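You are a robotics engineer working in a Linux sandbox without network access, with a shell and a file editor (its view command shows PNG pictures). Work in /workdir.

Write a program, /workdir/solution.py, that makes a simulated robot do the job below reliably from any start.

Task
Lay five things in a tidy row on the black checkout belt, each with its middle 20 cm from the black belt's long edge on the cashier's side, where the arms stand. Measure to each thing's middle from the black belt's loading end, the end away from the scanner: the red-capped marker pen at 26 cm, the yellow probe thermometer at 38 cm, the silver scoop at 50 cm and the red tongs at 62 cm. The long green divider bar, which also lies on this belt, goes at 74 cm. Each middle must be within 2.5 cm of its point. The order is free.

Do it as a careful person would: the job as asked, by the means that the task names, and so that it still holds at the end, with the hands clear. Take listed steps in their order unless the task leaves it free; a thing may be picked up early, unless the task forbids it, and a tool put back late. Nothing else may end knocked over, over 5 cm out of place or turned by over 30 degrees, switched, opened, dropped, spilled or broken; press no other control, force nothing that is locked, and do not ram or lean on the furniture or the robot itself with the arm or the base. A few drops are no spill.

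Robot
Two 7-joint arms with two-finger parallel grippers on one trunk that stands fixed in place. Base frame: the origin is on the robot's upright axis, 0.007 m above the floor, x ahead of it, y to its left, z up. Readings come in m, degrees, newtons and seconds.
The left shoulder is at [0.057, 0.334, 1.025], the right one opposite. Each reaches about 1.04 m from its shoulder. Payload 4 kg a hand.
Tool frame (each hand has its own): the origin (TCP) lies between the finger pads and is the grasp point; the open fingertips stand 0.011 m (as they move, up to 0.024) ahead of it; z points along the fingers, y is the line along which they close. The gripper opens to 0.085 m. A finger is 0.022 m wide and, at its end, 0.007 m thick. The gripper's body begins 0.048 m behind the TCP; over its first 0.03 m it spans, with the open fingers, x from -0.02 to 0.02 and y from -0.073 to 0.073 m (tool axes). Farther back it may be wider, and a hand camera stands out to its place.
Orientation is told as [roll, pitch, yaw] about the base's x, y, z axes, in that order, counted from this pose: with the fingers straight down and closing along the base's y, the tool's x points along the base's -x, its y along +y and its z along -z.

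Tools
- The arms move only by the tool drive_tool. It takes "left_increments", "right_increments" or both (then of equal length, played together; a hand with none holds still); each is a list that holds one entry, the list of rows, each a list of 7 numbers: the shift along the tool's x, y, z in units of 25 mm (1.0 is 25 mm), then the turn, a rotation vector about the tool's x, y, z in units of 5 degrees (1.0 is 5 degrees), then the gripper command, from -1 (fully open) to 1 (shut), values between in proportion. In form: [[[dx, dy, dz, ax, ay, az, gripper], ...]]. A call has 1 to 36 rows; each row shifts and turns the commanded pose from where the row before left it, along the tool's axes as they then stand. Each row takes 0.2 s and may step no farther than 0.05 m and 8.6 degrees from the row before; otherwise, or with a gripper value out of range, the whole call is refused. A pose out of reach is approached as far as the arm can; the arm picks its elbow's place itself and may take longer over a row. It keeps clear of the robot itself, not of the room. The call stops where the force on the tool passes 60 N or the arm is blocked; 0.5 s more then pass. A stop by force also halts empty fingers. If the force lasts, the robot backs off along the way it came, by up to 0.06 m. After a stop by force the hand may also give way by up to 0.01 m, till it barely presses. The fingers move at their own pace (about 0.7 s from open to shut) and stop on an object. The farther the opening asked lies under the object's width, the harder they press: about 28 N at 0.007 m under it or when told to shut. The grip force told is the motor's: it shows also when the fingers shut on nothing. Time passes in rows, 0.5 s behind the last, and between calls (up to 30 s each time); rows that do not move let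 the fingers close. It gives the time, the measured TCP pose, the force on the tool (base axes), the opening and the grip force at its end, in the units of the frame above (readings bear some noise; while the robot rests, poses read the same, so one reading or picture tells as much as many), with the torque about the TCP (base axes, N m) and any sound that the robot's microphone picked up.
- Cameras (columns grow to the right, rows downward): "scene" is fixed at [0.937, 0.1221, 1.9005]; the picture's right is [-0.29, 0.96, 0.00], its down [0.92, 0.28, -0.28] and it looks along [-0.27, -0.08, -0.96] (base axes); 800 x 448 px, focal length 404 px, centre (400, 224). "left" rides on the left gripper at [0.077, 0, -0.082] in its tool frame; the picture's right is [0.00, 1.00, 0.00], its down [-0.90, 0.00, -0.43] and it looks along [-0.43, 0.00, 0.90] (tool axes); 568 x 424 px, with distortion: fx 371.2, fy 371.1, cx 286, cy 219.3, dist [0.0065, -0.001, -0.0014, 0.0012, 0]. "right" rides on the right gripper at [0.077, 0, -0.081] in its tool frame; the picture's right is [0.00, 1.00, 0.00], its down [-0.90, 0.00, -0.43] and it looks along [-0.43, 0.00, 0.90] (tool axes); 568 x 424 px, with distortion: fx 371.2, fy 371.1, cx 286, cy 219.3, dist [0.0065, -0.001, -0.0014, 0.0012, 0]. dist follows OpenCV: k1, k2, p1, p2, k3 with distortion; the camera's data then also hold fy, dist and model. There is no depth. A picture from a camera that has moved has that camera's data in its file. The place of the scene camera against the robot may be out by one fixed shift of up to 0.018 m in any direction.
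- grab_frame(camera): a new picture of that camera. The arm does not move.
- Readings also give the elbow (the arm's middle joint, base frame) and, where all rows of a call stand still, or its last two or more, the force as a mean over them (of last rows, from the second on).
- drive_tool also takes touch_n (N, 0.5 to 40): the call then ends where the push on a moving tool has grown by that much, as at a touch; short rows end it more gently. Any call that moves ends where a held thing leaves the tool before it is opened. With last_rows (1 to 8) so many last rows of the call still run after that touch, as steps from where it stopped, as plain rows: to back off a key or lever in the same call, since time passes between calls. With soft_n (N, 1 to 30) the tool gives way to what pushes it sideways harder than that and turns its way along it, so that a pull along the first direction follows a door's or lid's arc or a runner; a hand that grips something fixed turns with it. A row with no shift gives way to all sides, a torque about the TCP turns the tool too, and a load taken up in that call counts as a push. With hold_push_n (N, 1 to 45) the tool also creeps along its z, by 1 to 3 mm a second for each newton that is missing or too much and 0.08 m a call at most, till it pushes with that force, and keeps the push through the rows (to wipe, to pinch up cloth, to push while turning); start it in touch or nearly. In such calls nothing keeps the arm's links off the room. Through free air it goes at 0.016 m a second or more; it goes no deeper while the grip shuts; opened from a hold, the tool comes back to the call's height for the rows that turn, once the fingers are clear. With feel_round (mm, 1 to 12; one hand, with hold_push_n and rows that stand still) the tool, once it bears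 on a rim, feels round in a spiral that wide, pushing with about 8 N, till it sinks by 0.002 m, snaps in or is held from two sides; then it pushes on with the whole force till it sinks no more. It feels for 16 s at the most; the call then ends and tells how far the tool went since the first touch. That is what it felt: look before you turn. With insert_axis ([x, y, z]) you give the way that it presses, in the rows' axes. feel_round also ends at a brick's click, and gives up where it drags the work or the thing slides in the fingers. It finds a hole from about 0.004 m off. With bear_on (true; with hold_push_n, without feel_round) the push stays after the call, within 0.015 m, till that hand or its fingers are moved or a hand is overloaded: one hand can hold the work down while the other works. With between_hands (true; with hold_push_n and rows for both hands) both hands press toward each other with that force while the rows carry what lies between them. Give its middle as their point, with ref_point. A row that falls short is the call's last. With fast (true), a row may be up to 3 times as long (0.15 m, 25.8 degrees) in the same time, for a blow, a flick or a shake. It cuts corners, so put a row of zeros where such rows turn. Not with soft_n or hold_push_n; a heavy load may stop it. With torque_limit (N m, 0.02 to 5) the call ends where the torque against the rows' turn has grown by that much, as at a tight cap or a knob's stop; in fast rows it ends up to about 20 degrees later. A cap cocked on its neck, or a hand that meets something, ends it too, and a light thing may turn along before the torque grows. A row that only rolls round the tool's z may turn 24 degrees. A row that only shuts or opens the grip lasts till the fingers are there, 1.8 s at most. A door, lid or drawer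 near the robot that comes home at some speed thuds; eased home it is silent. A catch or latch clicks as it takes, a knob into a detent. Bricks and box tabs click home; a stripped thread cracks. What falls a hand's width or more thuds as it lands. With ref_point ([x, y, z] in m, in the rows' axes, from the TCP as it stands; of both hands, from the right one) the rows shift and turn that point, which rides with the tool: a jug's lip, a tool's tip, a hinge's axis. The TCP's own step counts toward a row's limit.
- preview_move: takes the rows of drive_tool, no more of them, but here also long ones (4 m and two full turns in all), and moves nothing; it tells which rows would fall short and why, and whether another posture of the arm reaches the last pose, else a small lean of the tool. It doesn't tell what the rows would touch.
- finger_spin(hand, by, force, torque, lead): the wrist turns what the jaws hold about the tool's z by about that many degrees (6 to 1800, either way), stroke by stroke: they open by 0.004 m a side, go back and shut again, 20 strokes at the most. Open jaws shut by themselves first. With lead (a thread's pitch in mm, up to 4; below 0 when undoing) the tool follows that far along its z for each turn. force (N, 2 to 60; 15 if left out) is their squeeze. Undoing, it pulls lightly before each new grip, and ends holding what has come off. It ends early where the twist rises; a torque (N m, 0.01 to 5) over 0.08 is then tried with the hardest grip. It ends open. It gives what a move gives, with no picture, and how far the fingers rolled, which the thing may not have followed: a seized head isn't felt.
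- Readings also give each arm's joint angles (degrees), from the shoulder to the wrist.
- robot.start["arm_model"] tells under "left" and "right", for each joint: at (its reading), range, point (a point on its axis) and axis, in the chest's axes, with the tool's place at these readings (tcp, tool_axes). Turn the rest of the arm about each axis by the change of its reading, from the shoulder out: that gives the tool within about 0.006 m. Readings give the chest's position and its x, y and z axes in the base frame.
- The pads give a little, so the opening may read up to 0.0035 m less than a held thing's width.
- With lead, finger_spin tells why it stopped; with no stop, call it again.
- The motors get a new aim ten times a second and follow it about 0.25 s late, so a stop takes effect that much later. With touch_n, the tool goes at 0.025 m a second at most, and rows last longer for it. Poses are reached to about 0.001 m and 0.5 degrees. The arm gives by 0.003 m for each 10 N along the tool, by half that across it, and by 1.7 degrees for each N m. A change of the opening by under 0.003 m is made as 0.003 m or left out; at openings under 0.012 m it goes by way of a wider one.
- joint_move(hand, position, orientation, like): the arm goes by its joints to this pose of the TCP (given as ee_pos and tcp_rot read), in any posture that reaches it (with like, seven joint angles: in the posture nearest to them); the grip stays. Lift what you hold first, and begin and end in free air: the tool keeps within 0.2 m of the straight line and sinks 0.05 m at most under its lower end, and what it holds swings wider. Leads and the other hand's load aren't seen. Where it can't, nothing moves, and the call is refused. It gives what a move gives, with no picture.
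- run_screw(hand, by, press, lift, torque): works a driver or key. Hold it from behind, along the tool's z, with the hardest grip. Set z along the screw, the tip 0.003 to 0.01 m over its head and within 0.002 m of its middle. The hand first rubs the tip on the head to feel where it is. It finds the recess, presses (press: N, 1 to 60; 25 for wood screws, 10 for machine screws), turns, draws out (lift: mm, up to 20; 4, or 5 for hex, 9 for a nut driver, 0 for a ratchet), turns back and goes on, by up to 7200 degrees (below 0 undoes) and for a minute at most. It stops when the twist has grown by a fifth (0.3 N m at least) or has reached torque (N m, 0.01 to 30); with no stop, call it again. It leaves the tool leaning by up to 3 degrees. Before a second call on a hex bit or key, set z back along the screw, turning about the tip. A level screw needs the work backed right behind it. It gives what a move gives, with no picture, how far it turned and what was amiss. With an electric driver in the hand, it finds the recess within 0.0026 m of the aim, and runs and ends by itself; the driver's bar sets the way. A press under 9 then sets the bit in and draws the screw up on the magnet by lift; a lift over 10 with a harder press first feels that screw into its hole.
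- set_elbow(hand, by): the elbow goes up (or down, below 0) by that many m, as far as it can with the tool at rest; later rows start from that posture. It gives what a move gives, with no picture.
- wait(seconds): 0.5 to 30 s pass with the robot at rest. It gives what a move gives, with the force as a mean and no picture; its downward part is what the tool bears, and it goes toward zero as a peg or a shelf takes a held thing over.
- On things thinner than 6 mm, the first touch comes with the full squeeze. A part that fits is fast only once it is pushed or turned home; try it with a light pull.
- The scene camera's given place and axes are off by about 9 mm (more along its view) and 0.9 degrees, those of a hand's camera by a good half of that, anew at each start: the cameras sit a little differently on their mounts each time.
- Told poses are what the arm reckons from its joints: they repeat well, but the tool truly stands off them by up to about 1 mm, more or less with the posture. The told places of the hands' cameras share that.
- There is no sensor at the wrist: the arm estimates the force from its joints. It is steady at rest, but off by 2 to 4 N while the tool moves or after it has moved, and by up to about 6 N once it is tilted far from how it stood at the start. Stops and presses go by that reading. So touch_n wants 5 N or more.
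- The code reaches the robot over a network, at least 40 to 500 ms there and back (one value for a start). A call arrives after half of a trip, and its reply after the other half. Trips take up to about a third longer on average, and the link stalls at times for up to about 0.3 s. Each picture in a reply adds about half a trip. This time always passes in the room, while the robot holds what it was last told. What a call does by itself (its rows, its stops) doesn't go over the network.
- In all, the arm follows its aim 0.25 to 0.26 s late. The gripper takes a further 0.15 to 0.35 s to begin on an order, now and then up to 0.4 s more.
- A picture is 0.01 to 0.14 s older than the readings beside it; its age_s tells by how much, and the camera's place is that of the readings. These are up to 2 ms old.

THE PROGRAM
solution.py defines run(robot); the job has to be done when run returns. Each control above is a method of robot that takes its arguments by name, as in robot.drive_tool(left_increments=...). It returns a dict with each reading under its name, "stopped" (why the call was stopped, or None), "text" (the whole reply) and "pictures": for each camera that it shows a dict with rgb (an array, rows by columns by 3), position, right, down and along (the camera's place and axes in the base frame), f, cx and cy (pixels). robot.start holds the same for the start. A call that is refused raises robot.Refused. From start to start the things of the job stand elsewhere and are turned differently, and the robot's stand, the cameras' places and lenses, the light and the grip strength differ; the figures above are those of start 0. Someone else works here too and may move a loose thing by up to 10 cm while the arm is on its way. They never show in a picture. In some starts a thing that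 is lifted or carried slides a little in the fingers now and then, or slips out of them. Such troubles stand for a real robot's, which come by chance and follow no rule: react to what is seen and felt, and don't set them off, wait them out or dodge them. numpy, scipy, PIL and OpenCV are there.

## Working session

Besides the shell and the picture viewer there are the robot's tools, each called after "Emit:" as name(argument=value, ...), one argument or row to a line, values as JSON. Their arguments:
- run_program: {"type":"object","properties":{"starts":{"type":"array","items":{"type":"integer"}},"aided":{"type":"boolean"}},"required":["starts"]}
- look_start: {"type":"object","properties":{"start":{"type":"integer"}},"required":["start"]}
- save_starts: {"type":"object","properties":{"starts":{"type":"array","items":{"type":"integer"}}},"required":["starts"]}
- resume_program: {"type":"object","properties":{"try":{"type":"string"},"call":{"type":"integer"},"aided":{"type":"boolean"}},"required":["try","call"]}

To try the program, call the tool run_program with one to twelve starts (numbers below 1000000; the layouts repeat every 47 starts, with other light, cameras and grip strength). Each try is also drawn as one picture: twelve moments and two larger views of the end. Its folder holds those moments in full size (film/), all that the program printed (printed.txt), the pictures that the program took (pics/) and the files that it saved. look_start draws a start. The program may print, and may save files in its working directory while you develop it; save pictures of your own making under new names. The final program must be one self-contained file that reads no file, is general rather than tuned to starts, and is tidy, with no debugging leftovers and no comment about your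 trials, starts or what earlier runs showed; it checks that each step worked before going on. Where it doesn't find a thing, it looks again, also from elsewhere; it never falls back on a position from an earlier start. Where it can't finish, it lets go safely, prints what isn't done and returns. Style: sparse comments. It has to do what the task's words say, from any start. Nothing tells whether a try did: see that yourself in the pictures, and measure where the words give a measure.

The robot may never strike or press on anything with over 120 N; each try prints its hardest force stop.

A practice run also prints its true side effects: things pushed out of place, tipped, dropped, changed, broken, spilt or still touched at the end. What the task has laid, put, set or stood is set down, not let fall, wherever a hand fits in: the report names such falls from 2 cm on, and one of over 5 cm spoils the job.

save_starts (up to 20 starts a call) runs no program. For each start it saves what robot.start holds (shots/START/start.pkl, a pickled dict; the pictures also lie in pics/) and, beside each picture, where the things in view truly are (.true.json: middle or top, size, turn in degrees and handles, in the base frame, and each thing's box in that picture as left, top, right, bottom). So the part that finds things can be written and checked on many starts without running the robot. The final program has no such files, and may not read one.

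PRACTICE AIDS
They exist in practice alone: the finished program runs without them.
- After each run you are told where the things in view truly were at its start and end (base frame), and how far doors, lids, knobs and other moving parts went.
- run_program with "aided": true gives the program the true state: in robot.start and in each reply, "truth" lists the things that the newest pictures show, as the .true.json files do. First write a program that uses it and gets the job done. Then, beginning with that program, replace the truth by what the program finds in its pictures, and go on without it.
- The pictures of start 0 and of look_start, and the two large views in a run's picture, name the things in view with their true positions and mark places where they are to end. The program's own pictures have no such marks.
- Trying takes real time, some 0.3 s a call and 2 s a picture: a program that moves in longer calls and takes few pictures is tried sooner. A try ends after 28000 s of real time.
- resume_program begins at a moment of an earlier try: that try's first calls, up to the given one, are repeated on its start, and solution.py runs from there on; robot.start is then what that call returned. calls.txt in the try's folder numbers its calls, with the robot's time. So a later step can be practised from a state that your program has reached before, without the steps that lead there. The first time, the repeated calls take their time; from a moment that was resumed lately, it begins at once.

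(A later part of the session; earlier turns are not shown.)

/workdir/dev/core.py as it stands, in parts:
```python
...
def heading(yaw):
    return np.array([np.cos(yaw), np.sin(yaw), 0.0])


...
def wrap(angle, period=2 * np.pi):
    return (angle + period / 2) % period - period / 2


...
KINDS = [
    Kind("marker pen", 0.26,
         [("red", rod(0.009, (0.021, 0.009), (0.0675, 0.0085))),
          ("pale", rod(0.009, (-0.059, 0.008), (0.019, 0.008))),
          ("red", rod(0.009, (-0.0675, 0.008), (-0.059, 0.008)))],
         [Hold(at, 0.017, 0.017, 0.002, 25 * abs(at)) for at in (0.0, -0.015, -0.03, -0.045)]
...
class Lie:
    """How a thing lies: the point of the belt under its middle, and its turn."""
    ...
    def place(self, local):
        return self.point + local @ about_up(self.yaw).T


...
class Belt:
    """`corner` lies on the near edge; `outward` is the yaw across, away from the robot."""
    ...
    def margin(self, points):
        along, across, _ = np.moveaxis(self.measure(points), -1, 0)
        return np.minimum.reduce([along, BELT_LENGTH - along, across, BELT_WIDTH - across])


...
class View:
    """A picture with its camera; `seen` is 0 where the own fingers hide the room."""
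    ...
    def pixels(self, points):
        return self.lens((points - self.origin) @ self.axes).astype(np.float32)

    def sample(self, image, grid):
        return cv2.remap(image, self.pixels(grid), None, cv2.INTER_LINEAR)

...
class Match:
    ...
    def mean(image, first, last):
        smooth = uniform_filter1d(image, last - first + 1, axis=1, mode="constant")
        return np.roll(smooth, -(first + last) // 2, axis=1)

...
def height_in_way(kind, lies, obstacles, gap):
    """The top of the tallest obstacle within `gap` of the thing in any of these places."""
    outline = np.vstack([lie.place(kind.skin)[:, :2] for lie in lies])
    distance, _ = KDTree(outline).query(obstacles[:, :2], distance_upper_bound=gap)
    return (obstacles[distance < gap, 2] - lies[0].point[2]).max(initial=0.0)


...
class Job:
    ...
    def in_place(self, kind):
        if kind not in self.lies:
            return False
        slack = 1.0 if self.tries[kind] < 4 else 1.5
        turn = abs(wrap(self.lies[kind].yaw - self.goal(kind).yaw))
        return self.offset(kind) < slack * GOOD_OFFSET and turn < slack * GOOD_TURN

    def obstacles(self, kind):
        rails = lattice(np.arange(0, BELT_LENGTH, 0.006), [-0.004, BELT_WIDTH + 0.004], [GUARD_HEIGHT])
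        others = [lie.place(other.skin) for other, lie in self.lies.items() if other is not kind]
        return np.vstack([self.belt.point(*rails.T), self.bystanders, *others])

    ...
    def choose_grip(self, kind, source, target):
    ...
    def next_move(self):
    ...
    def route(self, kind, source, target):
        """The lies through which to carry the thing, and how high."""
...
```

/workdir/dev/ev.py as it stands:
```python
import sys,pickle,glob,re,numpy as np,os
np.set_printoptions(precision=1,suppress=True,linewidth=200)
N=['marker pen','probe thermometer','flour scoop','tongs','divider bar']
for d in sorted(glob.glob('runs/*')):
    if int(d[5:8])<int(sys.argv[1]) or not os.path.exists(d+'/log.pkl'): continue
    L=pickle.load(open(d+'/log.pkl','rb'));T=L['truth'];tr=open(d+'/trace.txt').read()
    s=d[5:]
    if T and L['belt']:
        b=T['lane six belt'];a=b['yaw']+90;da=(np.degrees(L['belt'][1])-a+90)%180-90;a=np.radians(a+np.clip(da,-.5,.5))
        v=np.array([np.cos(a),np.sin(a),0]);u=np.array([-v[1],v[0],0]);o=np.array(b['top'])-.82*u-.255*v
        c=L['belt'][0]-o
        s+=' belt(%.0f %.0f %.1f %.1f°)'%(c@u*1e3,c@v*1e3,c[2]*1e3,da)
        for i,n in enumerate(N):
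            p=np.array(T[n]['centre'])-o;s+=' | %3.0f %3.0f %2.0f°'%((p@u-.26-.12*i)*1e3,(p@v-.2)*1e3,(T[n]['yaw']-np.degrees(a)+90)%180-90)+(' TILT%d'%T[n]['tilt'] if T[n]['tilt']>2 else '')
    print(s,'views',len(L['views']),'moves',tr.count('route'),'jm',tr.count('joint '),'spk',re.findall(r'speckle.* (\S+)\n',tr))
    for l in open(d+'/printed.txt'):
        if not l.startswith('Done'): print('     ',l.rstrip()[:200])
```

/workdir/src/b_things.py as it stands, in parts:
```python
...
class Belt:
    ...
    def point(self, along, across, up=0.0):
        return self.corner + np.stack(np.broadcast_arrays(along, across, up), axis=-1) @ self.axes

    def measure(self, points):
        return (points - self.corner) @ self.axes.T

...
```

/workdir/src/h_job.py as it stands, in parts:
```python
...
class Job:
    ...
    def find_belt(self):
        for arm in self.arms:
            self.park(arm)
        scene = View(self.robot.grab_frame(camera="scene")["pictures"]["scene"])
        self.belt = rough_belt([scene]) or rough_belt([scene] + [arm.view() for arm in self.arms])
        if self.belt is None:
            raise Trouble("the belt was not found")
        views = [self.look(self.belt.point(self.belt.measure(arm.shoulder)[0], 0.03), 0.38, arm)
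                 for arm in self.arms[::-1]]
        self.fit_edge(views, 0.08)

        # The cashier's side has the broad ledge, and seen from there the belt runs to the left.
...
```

```bash
cd /workdir && python3 dev/ev.py 10 | cut -c1-170; grep -n "NEXT\|TRUE\|#.*stopped\|refine.*marker" runs/010_start110/trace.txt | cut -c1-260 | head -50
```

```text
010_start101 belt(-0 2 -1.9 -0.1°) |  -1  -2  0° |   0  -1  0° |  -0   1  1° |  -7  -3 -1° |  -1   0  0° views 27 moves 5 jm 2 spk ['0.0000', '0.0003', '0.0931']
010_start102 belt(1 -2 -0.6 -0.6°) |  -1  -1  0° |   1   1  0° |  -2  -1 -0° |  -8  -3 -0° |   0   1 -0° views 25 moves 5 jm 2 spk ['0.0000', '0.0000', '0.0699']
010_start103 belt(-0 -1 -1.1 0.2°) |  -2  -2  1° |  -1   1  1° |  -1  -0  1° |  -6  -4 -3° |   0   0 -0° views 23 moves 5 jm 2 spk ['0.0000', '0.0000', '0.0975']
010_start104 belt(0 2 0.3 -0.4°) |  -2  -1  0° |   0   2  0° |   0   2  0° |  -5  -2 -1° |   2  -0  0° views 27 moves 6 jm 2 spk ['0.0000', '0.0000', '0.0999']
      Trying again: the tongs slipped from the fingers.
010_start105 belt(1 -1 0.1 -0.3°) |  -2  -2 -1° |  -2  -1 -1° |   2   1  0° |  -7  -4  0° |   1   1  0° views 26 moves 6 jm 2 spk ['0.0000', '0.0000', '0.1154']
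      Trying again: the divider bar slipped from the fingers.
010_start106 belt(1 -1 0.2 -0.1°) |  -0  -1  0° |   1  -1  0° |   2  -0  0° |  -7  -4 -1° |   1   3  0° views 26 moves 6 jm 2 spk ['0.0000', '0.0000', '0.1116']
      Trying again: the divider bar slipped from the fingers.
010_start107 belt(0 2 0.0 -0.1°) |  -0   1  0° |  -0   2  0° |   0   3  1° |  -4   2  1° |  -1   1  0° views 31 moves 7 jm 2 spk ['0.0000', '0.0000', '0.0865']
      Trying again: the probe thermometer slipped from the fingers.
      Trying again: the tongs slipped from the fingers.
      Trying again: the divider bar slipped from the fingers.
010_start108 belt(-0 -0 -0.9 0.0°) |  -1   1 -0° |   1   0 -0° |  -5  -1 -0° TILT21 |  -8  -4 -2° |  -0   2 -0° views 30 moves 7 jm 2 spk ['0.0000', '0.0000', '0.0984']
      Trying again: the scoop slipped from the fingers.
      Trying again: the divider bar slipped from the fingers.
010_start109 belt(-0 1 0.0 -0.5°) |  -1   1  0° |  -0   3  0° |   1   0  0° |  -9  -1 -0° |   0  -1  0° views 27 moves 6 jm 2 spk ['0.0000', '0.0000', '0.1092']
      Trying again: the divider bar slipped from the fingers.
010_start110 belt(-1 1 -1.6 -0.5°) |   0   3  0° TILT145 |  -1   2  0° |  -5   1 -1° TILT21 |  -9  -3  0° |  -2   1 -1° views 31 moves 7 jm 2 spk ['0.0000', '0.0000', '0.
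      Trying again: the fingers did not close on the marker pen.
      Trying again: the marker pen slipped from the fingers.
      Trying again: the scoop slipped from the fingers.
010_start112 belt(-1 -0 -0.7 -0.3°) |  -2  -1  0° |  -1   0  0° |  -3   2  0° |  -7  -2 -1° |  -0   1 -1° views 23 moves 5 jm 2 spk ['0.0000', '0.0000', '0.1054']
010_start113 belt(1 -2 0.0 -0.1°) |  -0  -1  0° |   1  -1  0° |   1  -1  1° |  -8  -5 -1° |   1   1  0° views 22 moves 5 jm 2 spk ['0.0000', '0.0000', '0.1003']
27:  30.6 refine 3 marker pen 0.94 1.00 [ 0.85  -0.141  0.885] 3.5 ERR 0.2 -2.0 -0.5
35:  39.0 refine 4 marker pen 0.92 1.00 [ 0.857 -0.143  0.885] 3.5 ERR 7.0 -4.9 -0.5
42:  53.7    #18 drive right [0.6803, -0.175, 0.9194] [0.0, 10.0, -176.2] F [-0.8, 2.1, 0.8] w 0.0 q [ 14  44  -2  66   4  61 -13] el 1.3291 6 stopped in row 30 (right hand): the force on the tool changed by as much as was asked; the commanded pose now lies on
44:  57.1    #20 drive right [0.6802, -0.1749, 0.9192] [0.0, 10.0, -176.2] F [-1.1, 1.5, 2.0] w 0.0 q [ 14  44  -2  66   4  61 -13] el 1.3291 6 stopped in row 5 (right hand): the force on the tool changed by as much as was asked; the commanded pose now lies on
51:  61.1 refine 3 marker pen 0.95 1.00 [ 0.847 -0.14   0.893] 3.5 ERR -3.0 -0.8 -0.5
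54:  61.1 refine 4 marker pen 0.94 1.00 [ 0.855 -0.138  0.893] 3.5 ERR 5.0 1.1 -0.5
61:  61.1 NEXT ('marker pen', array([0.26, 0.2 , 0.  ])) 0.0s
65:  63.8 refine 5 marker pen 0.97 1.00 [ 0.849 -0.139  0.893] 3.5 ERR -1.0 0.4 -0.5
69:  66.3 refine 6 marker pen 0.97 0.92 [ 0.85  -0.139  0.893] 3.5 ERR -0.2 0.4 -0.5
72:  71.8       TRUE marker pen [0.811, -0.087, 0.904] 12.0 144
77:  77.1 NEXT ('marker pen', array([0.26, 0.2 , 0.  ])) 0.0s
81:  79.2 refine 7 marker pen 0.00 1.00 [ 0.849 -0.139  0.893] 3.5 ERR 26.4 -58.5 -8.5
82:  79.2 refine 7 marker pen 0.96 1.00 [ 0.811 -0.09   0.893] 12.5 ERR -0.8 -2.7 0.5
86:  81.7 refine 8 marker pen 0.97 1.00 [ 0.81  -0.089  0.893] 12.5 ERR -1.6 -1.9 0.5
91:  84.3 refine 9 marker pen 0.97 1.00 [ 0.811 -0.088  0.893] 12.5 ERR -0.4 -1.1 0.5
97:  93.8       TRUE marker pen [0.81, -0.087, 0.934] 12.0 145
98:  95.7    #42 drive right [0.7465, -0.2015, 0.9536] [0.0, 25.3, -175.6] F [1.1, 0.3, -0.6] w 0.0 q [ 12  40  -1  70   5  44 -11] el 1.345  stopped in row 7 (right hand): the held thing left the tool; the commanded pose is now the measured one 
99:  95.7       TRUE marker pen [0.78, -0.147, 0.902] 8.0 144
104: 100.5 refine 10 marker pen 0.98 1.00 [ 0.779 -0.149  0.893] 7.5 ERR -1.6 -2.1 -0.5
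106: 100.5 NEXT ('marker pen', array([0.26, 0.2 , 0.  ])) 0.0s
110: 102.9 refine 11 marker pen 0.98 1.00 [ 0.779 -0.149  0.893] 7.5 ERR -1.6 -2.1 -0.5
115: 105.5 refine 12 marker pen 0.97 1.00 [ 0.779 -0.148  0.893] 8.0 ERR -0.8 -1.3 0.0
121: 114.5       TRUE marker pen [0.78, -0.147, 0.932] 8.0 145
123: 116.4       TRUE marker pen [0.766, -0.207, 0.933] 4.0 145
125: 118.8       TRUE marker pen [0.766, -0.207, 0.902] 4.0 145
130: 125.4 refine 13 marker pen 0.98 1.00 [ 0.764 -0.209  0.893] 3.5 ERR -1.7 -1.5 -0.5
132: 125.4 NEXT ('probe thermometer', array([0.38, 0.2 , 0.  ])) 0.0s
147: 140.1       TRUE probe thermometer [0.736, 0.01, 0.935] 4.0 0
149: 142.4       TRUE probe thermometer [0.757, -0.088, 0.935] 4.0 0
151: 144.8       TRUE probe thermometer [0.757, -0.088, 0.905] 4.0 0
156: 151.4 refine 16 marker pen 0.97 1.00 [ 0.764 -0.209  0.893] 4.0 ERR -1.7 -1.5 0.0
159: 151.4 NEXT ('scoop', array([0.5, 0.2, 0. ])) 0.0s
175: 171.4       TRUE flour scoop [0.84, 0.103, 0.945] 4.0 1
176: 173.9    #84 drive left [0.7363, 0.0299, 0.9548] [-0.1, 29.9, -176.7] F [1.1, -0.3, 0.5] w 0.004 q [ 29  47  -3  60  25  51 -46] el 1.3129  stopped in row 7 (left hand): the held thing left the tool; the commanded pose is now the measured one 
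177: 173.9       TRUE flour scoop [0.79, 0.007, 0.919] 6.0 24
179: 176.5    #86 drive left [0.7352, 0.0297, 0.9539] [0.1, 30.1, -176.4] F [-0.9, -0.2, 0.8] w 0.004 q [ 29  47  -3  61  25  50 -47] el 1.3139 6 stopped in row 3 (left hand): the force on the tool changed by as much as was asked; the commanded pose now lies o
181: 178.5       TRUE flour scoop [0.788, 0.011, 0.915] 6.0 11
183: 180.1       TRUE flour scoop [0.787, 0.024, 0.916] 6.0 25
185: 182.2       TRUE flour scoop [0.787, 0.022, 0.916] 6.0 21
190: 182.2 NEXT ('scoop', array([0.5, 0.2, 0. ])) 0.0s
203: 193.7       TRUE flour scoop [0.787, 0.021, 0.916] 7.0 19
206: 195.7       TRUE flour scoop [0.787, 0.021, 0.946] 7.0 19
208: 197.5       TRUE flour scoop [0.749, 0.026, 0.947] 3.0 19
210: 200.1       TRUE flour scoop [0.749, 0.026, 0.916] 3.0 20
218: 206.3 NEXT ('tongs', array([0.627, 0.2  , 0.   ])) 0.0s
231: 220.9       TRUE tongs [0.785, 0.329, 0.91] 177.0 0
234: 222.9       TRUE tongs [0.785, 0.33, 0.939] 177.0 0
236: 225.9       TRUE tongs [0.739, 0.159, 0.939] 176.0 0
238: 228.3       TRUE tongs [0.74, 0.159, 0.91] 176.0 0
240: 231.1       TRUE tongs [0.738, 0.143, 0.91] -176.0 0
```

```bash
cd /workdir && sed -n 62,78p runs/010_start110/trace.txt | cut -c1-220; for s in 101 102 107 108; do echo == $s; grep -n "NEXT\|TRUE\|#.*left the\|refine.* 0\.[0-6][0-9] [01]\.[0-9][0-9] " runs/010_start$s/trace.txt | cut -c1-130 ; done | awk '!/NEXT/ || 1' | head -150
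```

```text
  61.1 grip marker pen 0.21 ('right', 0.0, 0.002, 35, 0.01, 0) 0.0s
  63.8    #23 drive right [0.7819, -0.1419, 1.0592] [0.2, 29.9, -176.7] F [-0.4, 2.6, 0.7] w 0.0848 q [ 18  42   1  50   8  59 -16] el 1.3368   
  63.8 VIEW 5 right
  63.8 refine 5 marker pen 0.97 1.00 [ 0.849 -0.139  0.893] 3.5 ERR -1.0 0.4 -0.5
  63.8 grip marker pen 0.10 ('right', 0.0, 0.002, 30, 0.01, 0) 0.0s
  66.3    #25 drive right [0.841, -0.1393, 0.9721] [0.2, 29.9, -176.7] F [0.7, 1.9, 1.1] w 0.0568 q [ 16  54   1  42   7  55 -15] el 1.2719   
  66.3 VIEW 6 right
  66.3 refine 6 marker pen 0.97 0.92 [ 0.85  -0.139  0.893] 3.5 ERR -0.2 0.4 -0.5
  68.8    #27 drive right [0.8411, -0.1393, 0.9721] [0.2, 29.9, -176.7] F [1.0, 1.9, 1.5] w 0.0368 q [ 16  54   1  42   7  55 -15] el 1.2719   
  71.8    #28 drive right [0.8406, -0.1394, 0.9222] [-0.2, 29.9, -176.5] F [-0.1, 1.8, 0.2] w 0.0368 q [ 16  55   1  48   7  47 -16] el 1.2641 7  
  71.8       TRUE marker pen [0.811, -0.087, 0.904] 12.0 144
  73.5    #29 drive right [0.8406, -0.1393, 0.9219] [-0.2, 29.9, -176.5] F [0.1, 1.8, 0.2] w 0.0 q [ 16  55   1  48   7  47 -16] el 1.2641   
  75.3    #30 drive right [0.8406, -0.1393, 0.9219] [-0.2, 29.9, -176.5] F [-0.1, 1.8, 0.2] w 0.0368 q [ 16  55   1  48   7  47 -16] el 1.2641   
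  77.1    #31 drive right [0.8404, -0.1393, 0.9721] [-0.2, 29.9, -176.5] F [0.9, 0.5, -1.0] w 0.0368 q [ 16  54   0  42   7  55 -15] el 1.274   
  77.1 grip marker pen 0.43 ('right', -0.015, 0.002, 30, 0.01, 0) 0.0s
  77.1 NEXT ('marker pen', array([0.26, 0.2 , 0.  ])) 0.0s
  77.1 grip marker pen 0.43 ('right', -0.015, 0.002, 30, 0.01, 0) 0.0s
== 101
30:  28.4 refine 3 tongs 0.32 0.60 [ 0.597 -0.074  0.885] -13.6 ERR -137.4 -325.4 -8.6
51:  50.6 refine 7 tongs 0.34 0.55 [ 0.596 -0.115  0.885] 6.4 ERR -135.1 -365.7 11.4
96:  79.1 NEXT ('marker pen', array([0.26, 0.2 , 0.  ])) 0.0s
112:  97.7       TRUE marker pen [0.655, -0.094, 0.919] -5.0 1
114: 100.8       TRUE marker pen [0.744, -0.299, 0.919] -5.0 1
116: 103.1       TRUE marker pen [0.743, -0.299, 0.89] -5.0 1
123: 109.2 NEXT ('probe thermometer', array([0.38, 0.2 , 0.  ])) 0.0s
138: 123.9       TRUE probe thermometer [0.684, 0.027, 0.92] -5.0 0
140: 127.0       TRUE probe thermometer [0.755, -0.177, 0.92] -5.0 0
142: 129.5       TRUE probe thermometer [0.755, -0.177, 0.891] -5.0 0
150: 135.7 NEXT ('scoop', array([0.5, 0.2, 0. ])) 0.0s
166: 153.3       TRUE flour scoop [0.804, 0.137, 0.932] -5.0 1
168: 156.1       TRUE flour scoop [0.767, -0.059, 0.931] -5.0 1
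170: 158.4       TRUE flour scoop [0.768, -0.058, 0.901] -5.0 1
178: 164.2 NEXT ('tongs', array([0.628, 0.2  , 0.   ])) 0.0s
191: 177.4       TRUE tongs [0.764, 0.239, 0.896] 168.0 0
194: 179.3       TRUE tongs [0.764, 0.239, 0.925] 168.0 0
196: 182.0       TRUE tongs [0.778, 0.071, 0.926] 167.0 0
198: 184.5       TRUE tongs [0.778, 0.071, 0.896] 167.0 0
200: 187.6       TRUE tongs [0.774, 0.055, 0.896] 174.0 0
207: 191.6 NEXT ('divider bar', array([0.74, 0.2 , 0.  ])) 0.0s
222: 206.9       TRUE divider bar [0.893, 0.341, 0.928] -5.0 0
224: 209.8       TRUE divider bar [0.803, 0.179, 0.928] -5.0 0
226: 211.3       TRUE divider bar [0.787, 0.181, 0.928] -5.0 0
228: 213.7       TRUE divider bar [0.788, 0.18, 0.898] -5.0 0
236: 220.6 NEXT None 0.0s
250: 230.1 NEXT None 0.0s
== 102
33:  36.9 refine 4 tongs 0.28 0.78 [ 1.013 -0.117  0.885] -174.6 ERR 255.1 -452.0 4.4
74:  77.3 NEXT ('marker pen', array([0.26, 0.2 , 0.  ])) 0.0s
89:  93.7       TRUE marker pen [0.858, -0.127, 0.916] 0.0 0
91:  96.8       TRUE marker pen [0.781, -0.296, 0.917] 1.0 0
93:  99.6       TRUE marker pen [0.782, -0.296, 0.886] 1.0 0
100: 106.2 NEXT ('probe thermometer', array([0.38, 0.2 , 0.  ])) 0.0s
114: 123.5       TRUE probe thermometer [0.821, -0.026, 0.917] 0.0 0
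116: 126.5       TRUE probe thermometer [0.782, -0.174, 0.917] 1.0 0
118: 129.3       TRUE probe thermometer [0.783, -0.174, 0.887] 1.0 0
126: 136.0 NEXT ('scoop', array([0.5, 0.2, 0. ])) 0.0s
139: 154.6       TRUE flour scoop [0.888, 0.156, 0.898] 0.0 5
142: 156.8       TRUE flour scoop [0.887, 0.156, 0.927] 0.0 5
144: 160.3       TRUE flour scoop [0.78, -0.055, 0.928] 1.0 5
146: 163.0       TRUE flour scoop [0.78, -0.056, 0.898] 1.0 5
148: 165.4       TRUE flour scoop [0.78, -0.058, 0.897] 0.0 1
155: 169.6 NEXT ('tongs', array([0.628, 0.2  , 0.   ])) 0.0s
168: 185.8       TRUE tongs [0.751, 0.333, 0.892] 173.0 0
171: 187.9       TRUE tongs [0.751, 0.333, 0.921] 173.0 0
173: 191.6       TRUE tongs [0.779, 0.074, 0.922] 172.0 0
175: 194.7       TRUE tongs [0.779, 0.075, 0.892] 173.0 0
177: 197.2       TRUE tongs [0.777, 0.057, 0.892] 180.0 0
184: 201.6 NEXT ('divider bar', array([0.74, 0.2 , 0.  ])) 0.0s
198: 220.2       TRUE divider bar [0.778, 0.543, 0.924] 0.0 0
200: 224.8       TRUE divider bar [0.795, 0.185, 0.923] 0.0 0
202: 226.5       TRUE divider bar [0.779, 0.185, 0.924] 1.0 0
204: 229.5       TRUE divider bar [0.78, 0.185, 0.894] 0.0 0
212: 237.1 NEXT None 0.0s
226: 248.2 NEXT None 0.0s
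== 107
35:  33.1 refine 5 scoop 0.47 0.23 [ 0.706 -0.138  0.885] 19.4 ERR -114.9 -170.5 14.4
36:  33.1 refine 5 tongs 0.31 0.60 [ 0.768 -0.129  0.885] 17.4 ERR 23.2 -382.5 12.4
76:  64.4 NEXT ('marker pen', array([0.26, 0.2 , 0.  ])) 0.1s
92:  78.5       TRUE marker pen [0.817, -0.103, 0.924] 4.0 0
94:  82.7       TRUE marker pen [0.833, -0.464, 0.923] 6.0 1
96:  84.8       TRUE marker pen [0.832, -0.464, 0.894] 5.0 0
103:  90.3 NEXT ('probe thermometer', array([0.38, 0.2 , 0.  ])) 0.0s
117: 104.2       TRUE probe thermometer [0.905, -0.048, 0.925] 4.0 0
118: 106.2    #51 drive right [0.8191, -0.1833, 0.9432] [0.0, 40.1, -175.8] F [1.4, -0.9, -0.9] w 0.0 q [19 45 11 73 -4 23 -6] el 
119: 106.2       TRUE probe thermometer [0.889, -0.122, 0.895] 6.0 0
126: 110.3 NEXT ('probe thermometer', array([0.38, 0.2 , 0.  ])) 0.0s
140: 122.4       TRUE probe thermometer [0.889, -0.122, 0.924] 5.0 0
142: 125.6       TRUE probe thermometer [0.823, -0.344, 0.924] 5.0 0
144: 127.8       TRUE probe thermometer [0.823, -0.344, 0.895] 5.0 0
152: 133.7 NEXT ('scoop', array([0.5, 0.2, 0. ])) 0.0s
166: 146.7       TRUE flour scoop [0.806, 0.043, 0.935] 5.0 1
168: 150.1       TRUE flour scoop [0.813, -0.224, 0.935] 5.0 1
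170: 152.2       TRUE flour scoop [0.813, -0.224, 0.905] 5.0 1
178: 158.2 NEXT ('tongs', array([0.628, 0.2  , 0.   ])) 0.0s
192: 174.8       TRUE tongs [0.712, 0.253, 0.9] 177.0 1
195: 176.5       TRUE tongs [0.712, 0.253, 0.93] 177.0 1
196: 180.7    #93 drive left [0.7989, -0.096, 0.9427] [0.0, 50.2, -175.1] F [-0.6, -1.4, 0.6] w 0.0 q [ 55  65  44  46  -3  40 -50
197: 180.7       TRUE tongs [0.803, -0.109, 0.9] -174.0 0
206: 186.8 NEXT ('divider bar', array([0.74, 0.2 , 0.  ])) 0.0s
219: 201.6    #106 drive left [0.8215, 0.4915, 0.9474] [0.0, 29.9, -175.1] F [-1.3, -0.8, 0.3] w 0.0 q [ -4  51  24  56 -32  49  2
220: 201.6       TRUE divider bar [0.829, 0.497, 0.902] 5.0 0
228: 208.0 NEXT ('divider bar', array([0.74, 0.2 , 0.  ])) 0.0s
242: 220.3       TRUE divider bar [0.828, 0.497, 0.932] 5.0 0
244: 225.4       TRUE divider bar [0.805, 0.015, 0.933] 5.0 0
246: 226.6       TRUE divider bar [0.79, 0.015, 0.933] 5.0 0
248: 228.9       TRUE divider bar [0.79, 0.014, 0.902] 5.0 0
257: 237.0 NEXT None 0.0s
271: 247.3 NEXT None 0.0s
== 108
32:  33.2 refine 4 scoop 0.44 0.25 [ 0.654 -0.01   0.885] 16.0 ERR -10.0 -222.3 15.0
33:  33.2 refine 4 tongs 0.28 0.63 [ 0.713 -0.004  0.885] 12.5 ERR -139.5 -322.1 11.5
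74:  67.3 NEXT ('marker pen', array([0.26, 0.2 , 0.  ])) 0.0s
89:  83.4       TRUE marker pen [0.772, 0.021, 0.932] 1.0 0
91:  87.7       TRUE marker pen [0.752, -0.311, 0.931] 2.0 0
93:  90.1       TRUE marker pen [0.753, -0.311, 0.902] 2.0 0
100:  96.6 NEXT ('probe thermometer', array([0.38, 0.2 , 0.  ])) 0.0s
114: 113.2       TRUE probe thermometer [0.758, 0.102, 0.932] 1.0 0
116: 117.1       TRUE probe thermometer [0.75, -0.19, 0.933] 1.0 0
118: 119.8       TRUE probe thermometer [0.75, -0.189, 0.903] 1.0 0
126: 126.7 NEXT ('scoop', array([0.5, 0.2, 0. ])) 0.0s
139: 143.4       TRUE flour scoop [0.66, 0.215, 0.914] 1.0 3
142: 145.4       TRUE flour scoop [0.66, 0.215, 0.943] 1.0 3
143: 147.6    #64 drive left [0.6795, 0.105, 0.9544] [0.1, 30.0, -179.5] F [1.2, -0.9, 0.2] w 0.0148 q [ 22  35  -7  83  28  38 -4
144: 147.6       TRUE flour scoop [0.671, 0.188, 0.914] 5.0 23
146: 148.9       TRUE flour scoop [0.671, 0.187, 0.914] 5.0 21
153: 152.6 NEXT ('scoop', array([0.5, 0.2, 0. ])) 0.0s
167: 167.3       TRUE flour scoop [0.671, 0.187, 0.944] 5.0 21
169: 170.9       TRUE flour scoop [0.747, -0.075, 0.944] 1.0 22
171: 173.9       TRUE flour scoop [0.747, -0.075, 0.914] 1.0 22
179: 180.2 NEXT ('tongs', array([0.628, 0.2  , 0.   ])) 0.0s
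192: 196.6       TRUE tongs [0.848, 0.322, 0.908] 174.0 0
195: 198.7       TRUE tongs [0.848, 0.323, 0.938] 173.0 0
197: 202.6       TRUE tongs [0.745, 0.059, 0.938] 173.0 0
199: 205.2       TRUE tongs [0.746, 0.059, 0.908] 173.0 0
201: 207.7       TRUE tongs [0.742, 0.042, 0.908] 179.0 0
208: 212.1 NEXT ('divider bar', array([0.74, 0.2 , 0.  ])) 0.0s
222: 229.8       TRUE divider bar [0.829, 0.463, 0.939] 1.0 0
223: 232.7    #105 drive left [0.7678, 0.2379, 0.9535] [-0.2, 25.2, -179.2] F [1.9, 0.1, 0.2] w 0.0 q [ 11  43   3  66   3  47 -12
224: 232.7       TRUE divider bar [0.791, 0.301, 0.91] 1.0 0
232: 238.4 NEXT ('divider bar', array([0.74, 0.2 , 0.  ])) 0.0s
247: 254.4       TRUE divider bar [0.791, 0.302, 0.94] 1.0 0
249: 257.0       TRUE divider bar [0.759, 0.17, 0.94] 1.0 0
251: 258.5       TRUE divider bar [0.745, 0.17, 0.939] 1.0 0
253: 260.9       TRUE divider bar [0.745, 0.169, 0.91] 1.0 0
261: 268.1 NEXT None 0.0s
275: 278.5 NEXT None 0.0s
```

```bash
cd /workdir && ls shots/3 shots/3/pics && python3 -c "
import json;d=json.load(open('shots/3/pics/000_scene.true.json'));print(json.dumps(d)[:1500])"; sed -n 1,60p dev/t2.py; nproc
```

```text
shots/3:
pics
start.pkl

shots/3/pics:
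000_left.json
000_left.png
000_left.true.json
000_right.json
000_right.png
000_right.true.json
000_scene.json
000_scene.png
000_scene.true.json
{"time_s": 0.0, "things": [{"name": "marker pen", "centre": [0.913, -0.191, 0.892], "size": [0.135, 0.02, 0.018], "yaw": -1.0, "tilt": 0, "foot_top_z": [0.883, 0.901], "box": [478, 225, 517, 262]}, {"name": "lane six belt", "top": [0.795, 0.056, 0.883], "size": [1.4, 0.44], "yaw": -91.0}, {"name": "probe thermometer", "centre": [0.77, -0.139, 0.893], "size": [0.21, 0.038, 0.02], "yaw": -1.0, "tilt": 0, "foot_top_z": [0.883, 0.903], "box": [417, 239, 476, 296]}, {"name": "flour scoop", "centre": [0.898, -0.039, 0.904], "size": [0.219, 0.075, 0.041], "yaw": -1.0, "tilt": 0, "foot_top_z": [0.883, 0.924], "handles": [[0.963, -0.038, 0.908]], "box": [423, 179, 486, 238]}, {"name": "tongs", "centre": [0.858, 0.091, 0.898], "size": [0.269, 0.045, 0.03], "yaw": 179.0, "tilt": 0, "foot_top_z": [0.883, 0.913], "handles": [[0.89, 0.105, 0.898]], "box": [383, 145, 449, 221]}, {"name": "divider bar", "centre": [0.874, 0.465, 0.9], "size": [0.36, 0.034, 0.034], "yaw": -1.0, "tilt": 0, "foot_top_z": [0.883, 0.917], "box": [277, 43, 378, 135]}, {"name": "thermometer key", "centre": [0.683, -0.138, 0.907], "handles": [[0.683, -0.138, 0.91]], "moves": "slides", "axis": [0.0, 0.0, -1.0], "now": -0.0, "shut_open": [0.0, 0.004], "box": [421, 283, 430, 292]}]}
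import sys;sys.path.insert(0,'dev')
from t1 import *
exec(open('src/b_things.py').read()+open('src/d_match.py').read())
belt=Belt(O,a)
N={'marker pen':0,'probe thermometer':1,'flour scoop':2,'tongs':3,'divider bar':4}
def truth(T):
    o={}
    for t in T:
        if t['name'] in N:
            y=np.radians(t['yaw']+(180 if t['name']=='tongs' else 0));p=np.array([*t['centre'][:2],t['foot_top_z'][0]])
            if t['name']=='tongs': p+=.015*heading(y+np.pi/2)
            o[KINDS[N[t['name']]]]=Lie(p,y)
    return o
tiles=[]
for i in (2,3,8,9,15,17,18,21,25,27,28,30):
    v=view(i);v.sort_colours(belt);T=truth(L[i][4]);im=v.rgb[...,::-1].astype('u1').copy();im[v.masks['usable']==0]//=2
    for k in KINDS:
        t=time.time();s=search(v,k,belt);t=time.time()-t
        def f(m): return 'none' if m is None else '%.2f vis %.2f'%(m.score,m.visible)+(' err %s %.1f'%((((m.lie.point-T[k].point)@about_up(T[k].yaw))[:2]*1000).round(1),np.degrees(wrap(m.lie.yaw-T[k].yaw))) if k in T else ' ABSENT')
        r=refine(v,k,Lie(np.array([*T[k].point[:2],.878]),T[k].yaw)) if k in T else None
        if s or (r and r.visible>.1): print(i,k.name,'| search',f(s),'| refine',f(r),'%.1fs'%t)
        if r and r.score>.5:
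            for c,P in k.parts: cv2.polylines(im,[cv2.convexHull((v.pixels(r.lie.place(P))*16).astype('i4'))],True,(255,255,0),1,cv2.LINE_AA,4)
    tiles.append(im)
cv2.imwrite('dev/o.png',np.vstack([np.hstack([tiles[j] for j in r]) for r in((0,1,4),(6,7,9))]))
2
```

```bash
cd /workdir && cat > dev/plan.py <<'E'
import sys,pickle,json,glob,time,types;sys.path.insert(0,'dev')
from core import *
np.set_printoptions(precision=3,suppress=True,linewidth=200)
N={'marker pen':0,'probe thermometer':1,'flour scoop':2,'tongs':3,'divider bar':4}
def load(s):
    st=pickle.load(open(f'shots/{s}/start.pkl','rb'));T={}
    for f in glob.glob(f'shots/{s}/pics/*.true.json'):
        for t in json.load(open(f))['things']: T[t['name']]=t
    if any(n not in T for n in [*N,'lane six belt']): return None
    job=Job(types.SimpleNamespace(start=st))
    b=T['lane six belt'];a=np.radians(b['yaw']+90);o=np.array(b['top'])-.82*heading(a+np.pi/2)-.255*heading(a)
    job.belt=Belt(o,a) if np.cos(a)>0 else Belt(o+.51*heading(a),wrap(a+np.pi),-1,.31)
    for n,i in N.items():
        t=T[n];y=np.radians(t['yaw']+(180 if n=='tongs' else 0));p=np.array([*t['centre'][:2],o[2]])
        if n=='tongs': p+=.015*heading(y+np.pi/2)
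        job.lies[KINDS[i]]=Lie(p,y)
    return job
def disturb(job,k,rng,gap):
    for _ in range(50):
        l=job.lies[k];n=Lie(l.point+rng.uniform(.03,.1)*heading(rng.uniform(0,7)),l.yaw+rng.uniform(-.35,.35))
        if job.belt.margin(n.place(k.skin)).min()>0.003 and height_in_way(k,[n],job.obstacles(k),gap)==0:
            job.lies[k]=n;return
def sim(s,seed,gap=0.003):
    job=load(s)
    if job is None: return None
    rng=np.random.default_rng(seed*1000+s);victim=KINDS[rng.integers(5)] if seed else None;log=[];tm=0
    for _ in range(30):
        t=time.time();m=job.next_move();tm=max(tm,time.time()-t)
        if not m: break
        k,tg=m;job.tries[k]+=1
        if k is victim: disturb(job,k,rng,gap);victim=None;log.append('!'+k.name[:5]);continue
        c,g=job.choose_grip(k,job.lies[k],tg);st,lift=job.route(k,job.lies[k],tg)
        log.append('%s%s:%.1f'%(k.name[:5],g.arm.side[0].upper(),c)+('^%.3f'%lift if lift>.0301 else ''));job.lies[k]=tg
    return job,all(job.in_place(k) for k in KINDS),log,tm
if __name__=='__main__':
    n=bad=0
    for seed in range(int(sys.argv[1]),int(sys.argv[2])):
        for s in range(47):
            r=sim(s,seed)
            if r is None: continue
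            job,ok,log,tm=r;n+=1;bad+=not ok
            if not ok or len(log)>5+bool(seed) or '^' in ''.join(log) or max(float(x.split(':')[1].split('^')[0]) for x in log if ':' in x)>8: print(s,seed,'ok' if ok else 'FAIL',' '.join(log),'%.1fs'%tm,flush=True)
    print(n,'runs',bad,'failed')
E
(timeout 550 python3 dev/plan.py 0 3 > /tmp/p1.txt 2>&1 & timeout 550 python3 dev/plan.py 3 6 > /tmp/p2.txt 2>&1; wait); cat /tmp/p1.txt /tmp/p2.txt
```

```text
34 0 ok markeL:0.2 probeL:10.2 scoopL:0.5 tongsR:0.8 dividR:0.3 0.2s
34 1 ok markeL:0.2 probeL:10.2 scoopL:0.5 !tongs tongsR:0.8 dividR:0.3 0.2s
34 2 ok markeL:0.2 probeL:10.2 !scoop scoopL:3.2 tongsR:0.8 dividR:0.3 0.2s
141 runs 0 failed
30 4 ok markeR:0.0 !probe probeR:12.2 scoopL:0.2 tongsL:0.0 dividL:0.5 0.3s
34 4 ok markeL:0.2 probeL:10.2 !scoop scoopL:0.8 tongsR:0.8 dividR:0.3 0.2s
26 5 ok !marke markeR:13.4 probeR:0.0 scoopR:0.1 tongsL:0.6 dividL:0.2 0.3s
34 5 ok !marke markeL:0.2 probeL:10.2 scoopL:0.5 tongsR:0.8 dividR:0.3 0.2s
141 runs 0 failed
```

View /workdir/runs/009_start34/film.png

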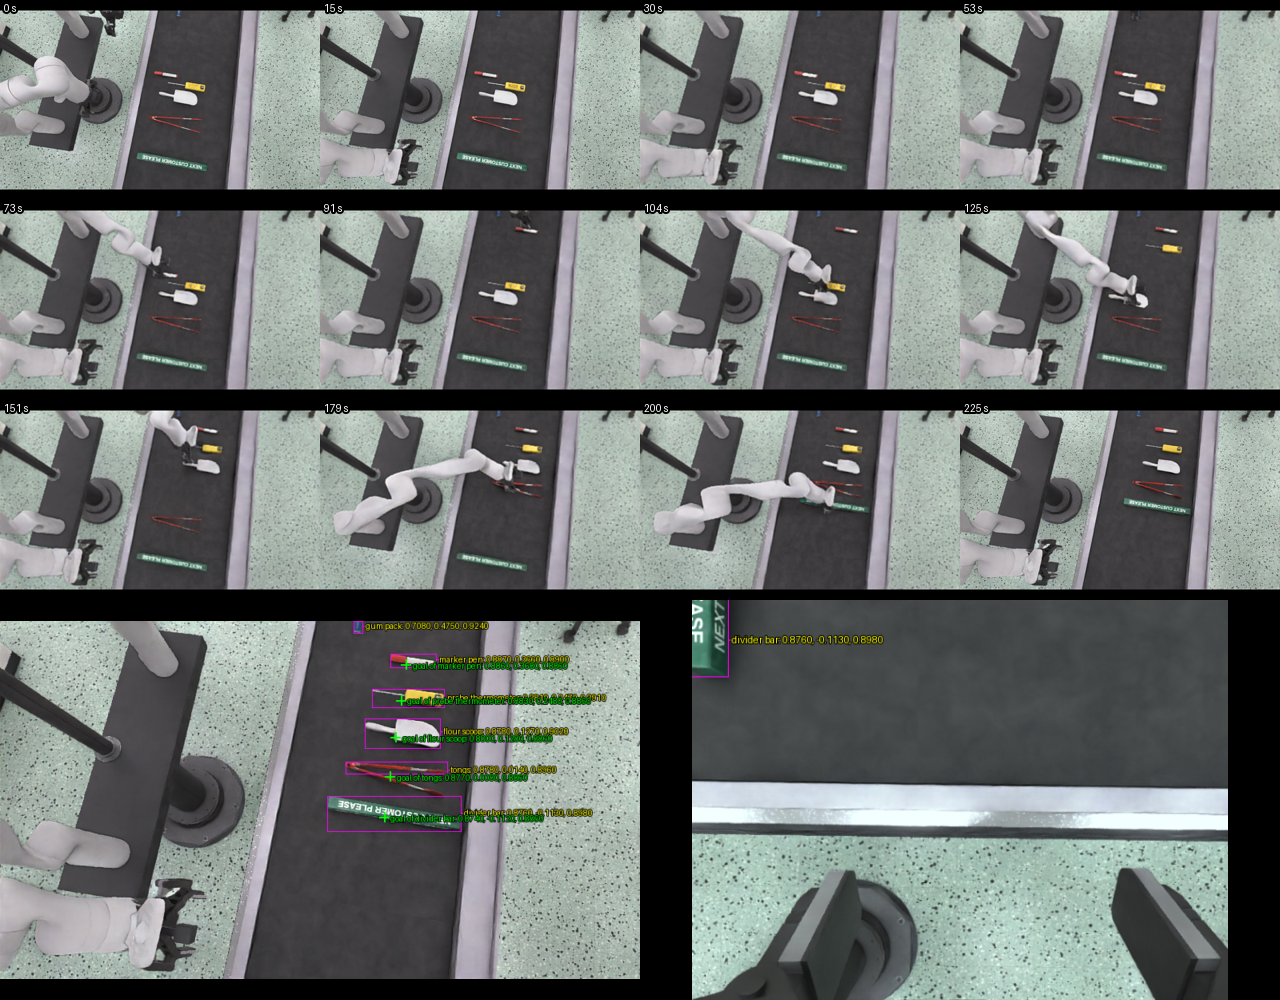

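```bash
cd /workdir && (timeout 570 python3 dev/plan.py 6 20 > /tmp/p1.txt 2>&1 & timeout 570 python3 dev/plan.py 20 34 > /tmp/p2.txt 2>&1; wait); cat /tmp/p1.txt /tmp/p2.txt | grep -v "^34 .* ok"
```

```text
14 10 ok markeR:0.1 !probe probeR:11.2 scoopL:0.1 tongsL:0.1 dividL:0.0 0.4s
19 15 ok markeR:0.0 probeR:1.4 scoopR:0.0 !tongs dividL:7.0^0.042 tongsL:0.1^0.046 0.9s
39 15 ok !marke markeR:9.2 probeR:6.0 scoopR:0.6 tongsL:1.2 dividL:0.1 0.2s
28 16 ok markeR:0.5 !probe scoopL:1.0^0.032 probeL:0.7^0.052 tongsL:0.0 dividL:0.0 0.3s
21 17 ok markeR:0.0 !probe scoopL:0.4^0.032 probeL:0.5^0.052 tongsL:0.0 dividL:0.1 0.2s
658 runs 0 failed
2 24 ok markeR:0.1 !probe probeL:8.6 scoopL:0.0 tongsL:0.0 dividL:0.0 0.3s
13 25 ok !marke probeR:11.3 scoopR:0.7 markeR:0.2^0.052 tongsL:1.3 dividL:0.1 0.5s
31 25 ok markeR:0.0 !probe scoopL:1.8^0.032 probeL:1.2^0.047 tongsL:0.6 dividL:0.0 0.2s
31 27 ok markeR:0.0 !probe probeL:14.3 scoopL:0.9 tongsL:0.6 dividL:0.0 0.1s
12 30 ok markeR:0.0 !probe probeR:8.4 scoopR:0.1 tongsL:0.3 dividL:0.0 0.3s
22 30 ok markeR:0.0 !probe probeL:9.1 scoopL:0.2 tongsL:0.1 dividL:0.0 0.2s
42 32 ok !marke markeR:4.4^0.032 probeR:0.0 scoopL:1.6 tongsL:0.0 dividL:0.0 0.3s
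658 runs 0 failed
```

```bash
cd /workdir && cat > dev/rect.py <<'E'
import sys;sys.path.insert(0,'dev')
from plan import *
tiles=[];names=set()
for s in range(47):
    job=load(s);st=job.robot.start;v=View(st['pictures']['scene'])
    for f in glob.glob(f'shots/{s}/pics/*.true.json'):
        for t in json.load(open(f))['things']:
            if t['name'] not in N and t['name'] not in('lane six belt','thermometer key'): print(s,t['name'],job.belt.measure(np.array(t.get('centre',t.get('top')))))
    g=job.belt.point(*np.meshgrid(np.arange(-.1,1.4,.006),np.arange(-.1,.6,.006)))
    im=v.sample(v.rgb,g)[...,::-1].astype('u1').copy();cv2.putText(im,str(s),(220,20),0,.5,(0,0,255),1);tiles.append(im)
tiles.append(tiles[0]*0)
cv2.imwrite('dev/o.png',np.vstack([np.hstack(tiles[i:i+6]) for i in range(0,48,6)]))
E
python3 dev/rect.py
```

```text
(no output)
```

View /workdir/dev/o.png

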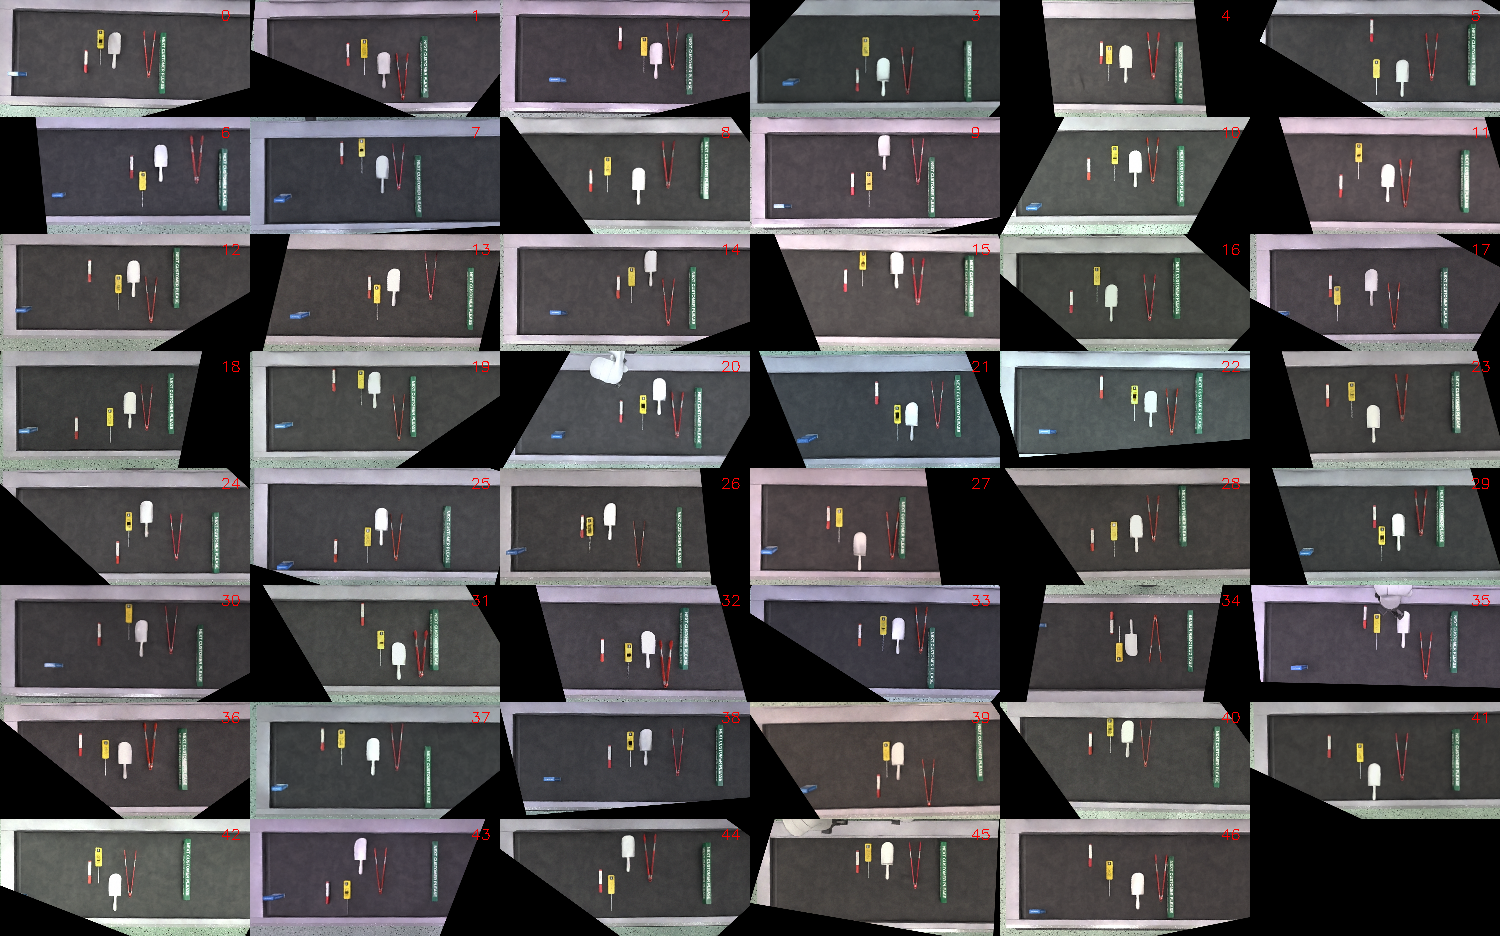

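```bash
cd /workdir && cat > dev/lg.py <<'E'
import sys,pickle,glob;sys.path.insert(0,'dev')
from core import *
np.set_printoptions(precision=3,suppress=True,linewidth=200)
N={'marker pen':0,'probe thermometer':1,'flour scoop':2,'tongs':3,'divider bar':4}
def lie_of(t,h):
    y=np.radians(t['yaw']+(180 if t['name']=='tongs' else 0));p=np.array([*t['centre'][:2],h])
    if t['name']=='tongs': p+=.015*heading(y+np.pi/2)
    return Lie(p,y)
def views(d):
    L=pickle.load(open(d+'/log.pkl','rb'));belt=Belt(*L['belt'])
    for i,r in enumerate(L['views']):
        rgb=cv2.imdecode(r['png'],1)
        v=View(dict(rgb=rgb,position=r['origin'],right=r['axes'][:,0],down=r['axes'][:,1],along=r['axes'][:,2],f=r['focal'][0],fy=r['focal'][1],cx=r['centre'][0],cy=r['centre'][1],dist=r['dist']))
        v.seen=np.unpackbits(r['seen'])[:v.shade.size].reshape(v.shade.shape).astype('f4');v.rec=r;v.id=i
        yield v,belt
E
cat > dev/roll1.py <<'E'
from lg import *
k=KINDS[2];tiles={0:[],1:[]}
for d in ['runs/009_start26','runs/010_start108','runs/010_start110']:
    for v,belt in views(d):
        t=v.rec['truth'].get('flour scoop')
        l=lie_of(t,belt.height);px=v.pixels(l.place(k.skin))
        if (px<0).any() or (px>[568,424]).any() or v.origin[2]-belt.height>.33: continue
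        c=px.mean(0).astype(int);im=np.pad(v.rgb[...,::-1].astype('u1'),((0,0),(100,100),(0,0)))[:,c[0]:c[0]+200].copy()
        cv2.putText(im,'%s %d t%d'%(d[-3:],v.id,t['tilt']),(5,20),0,.6,(0,0,255),2);tiles[int(t['tilt']>10)].append(im)
n=min(8,*map(len,tiles.values()))
cv2.imwrite('dev/o.png',np.vstack([np.hstack(tiles[i][:n]) for i in (0,1)]))
E
python3 dev/roll1.py
```

```text
(no output)
```

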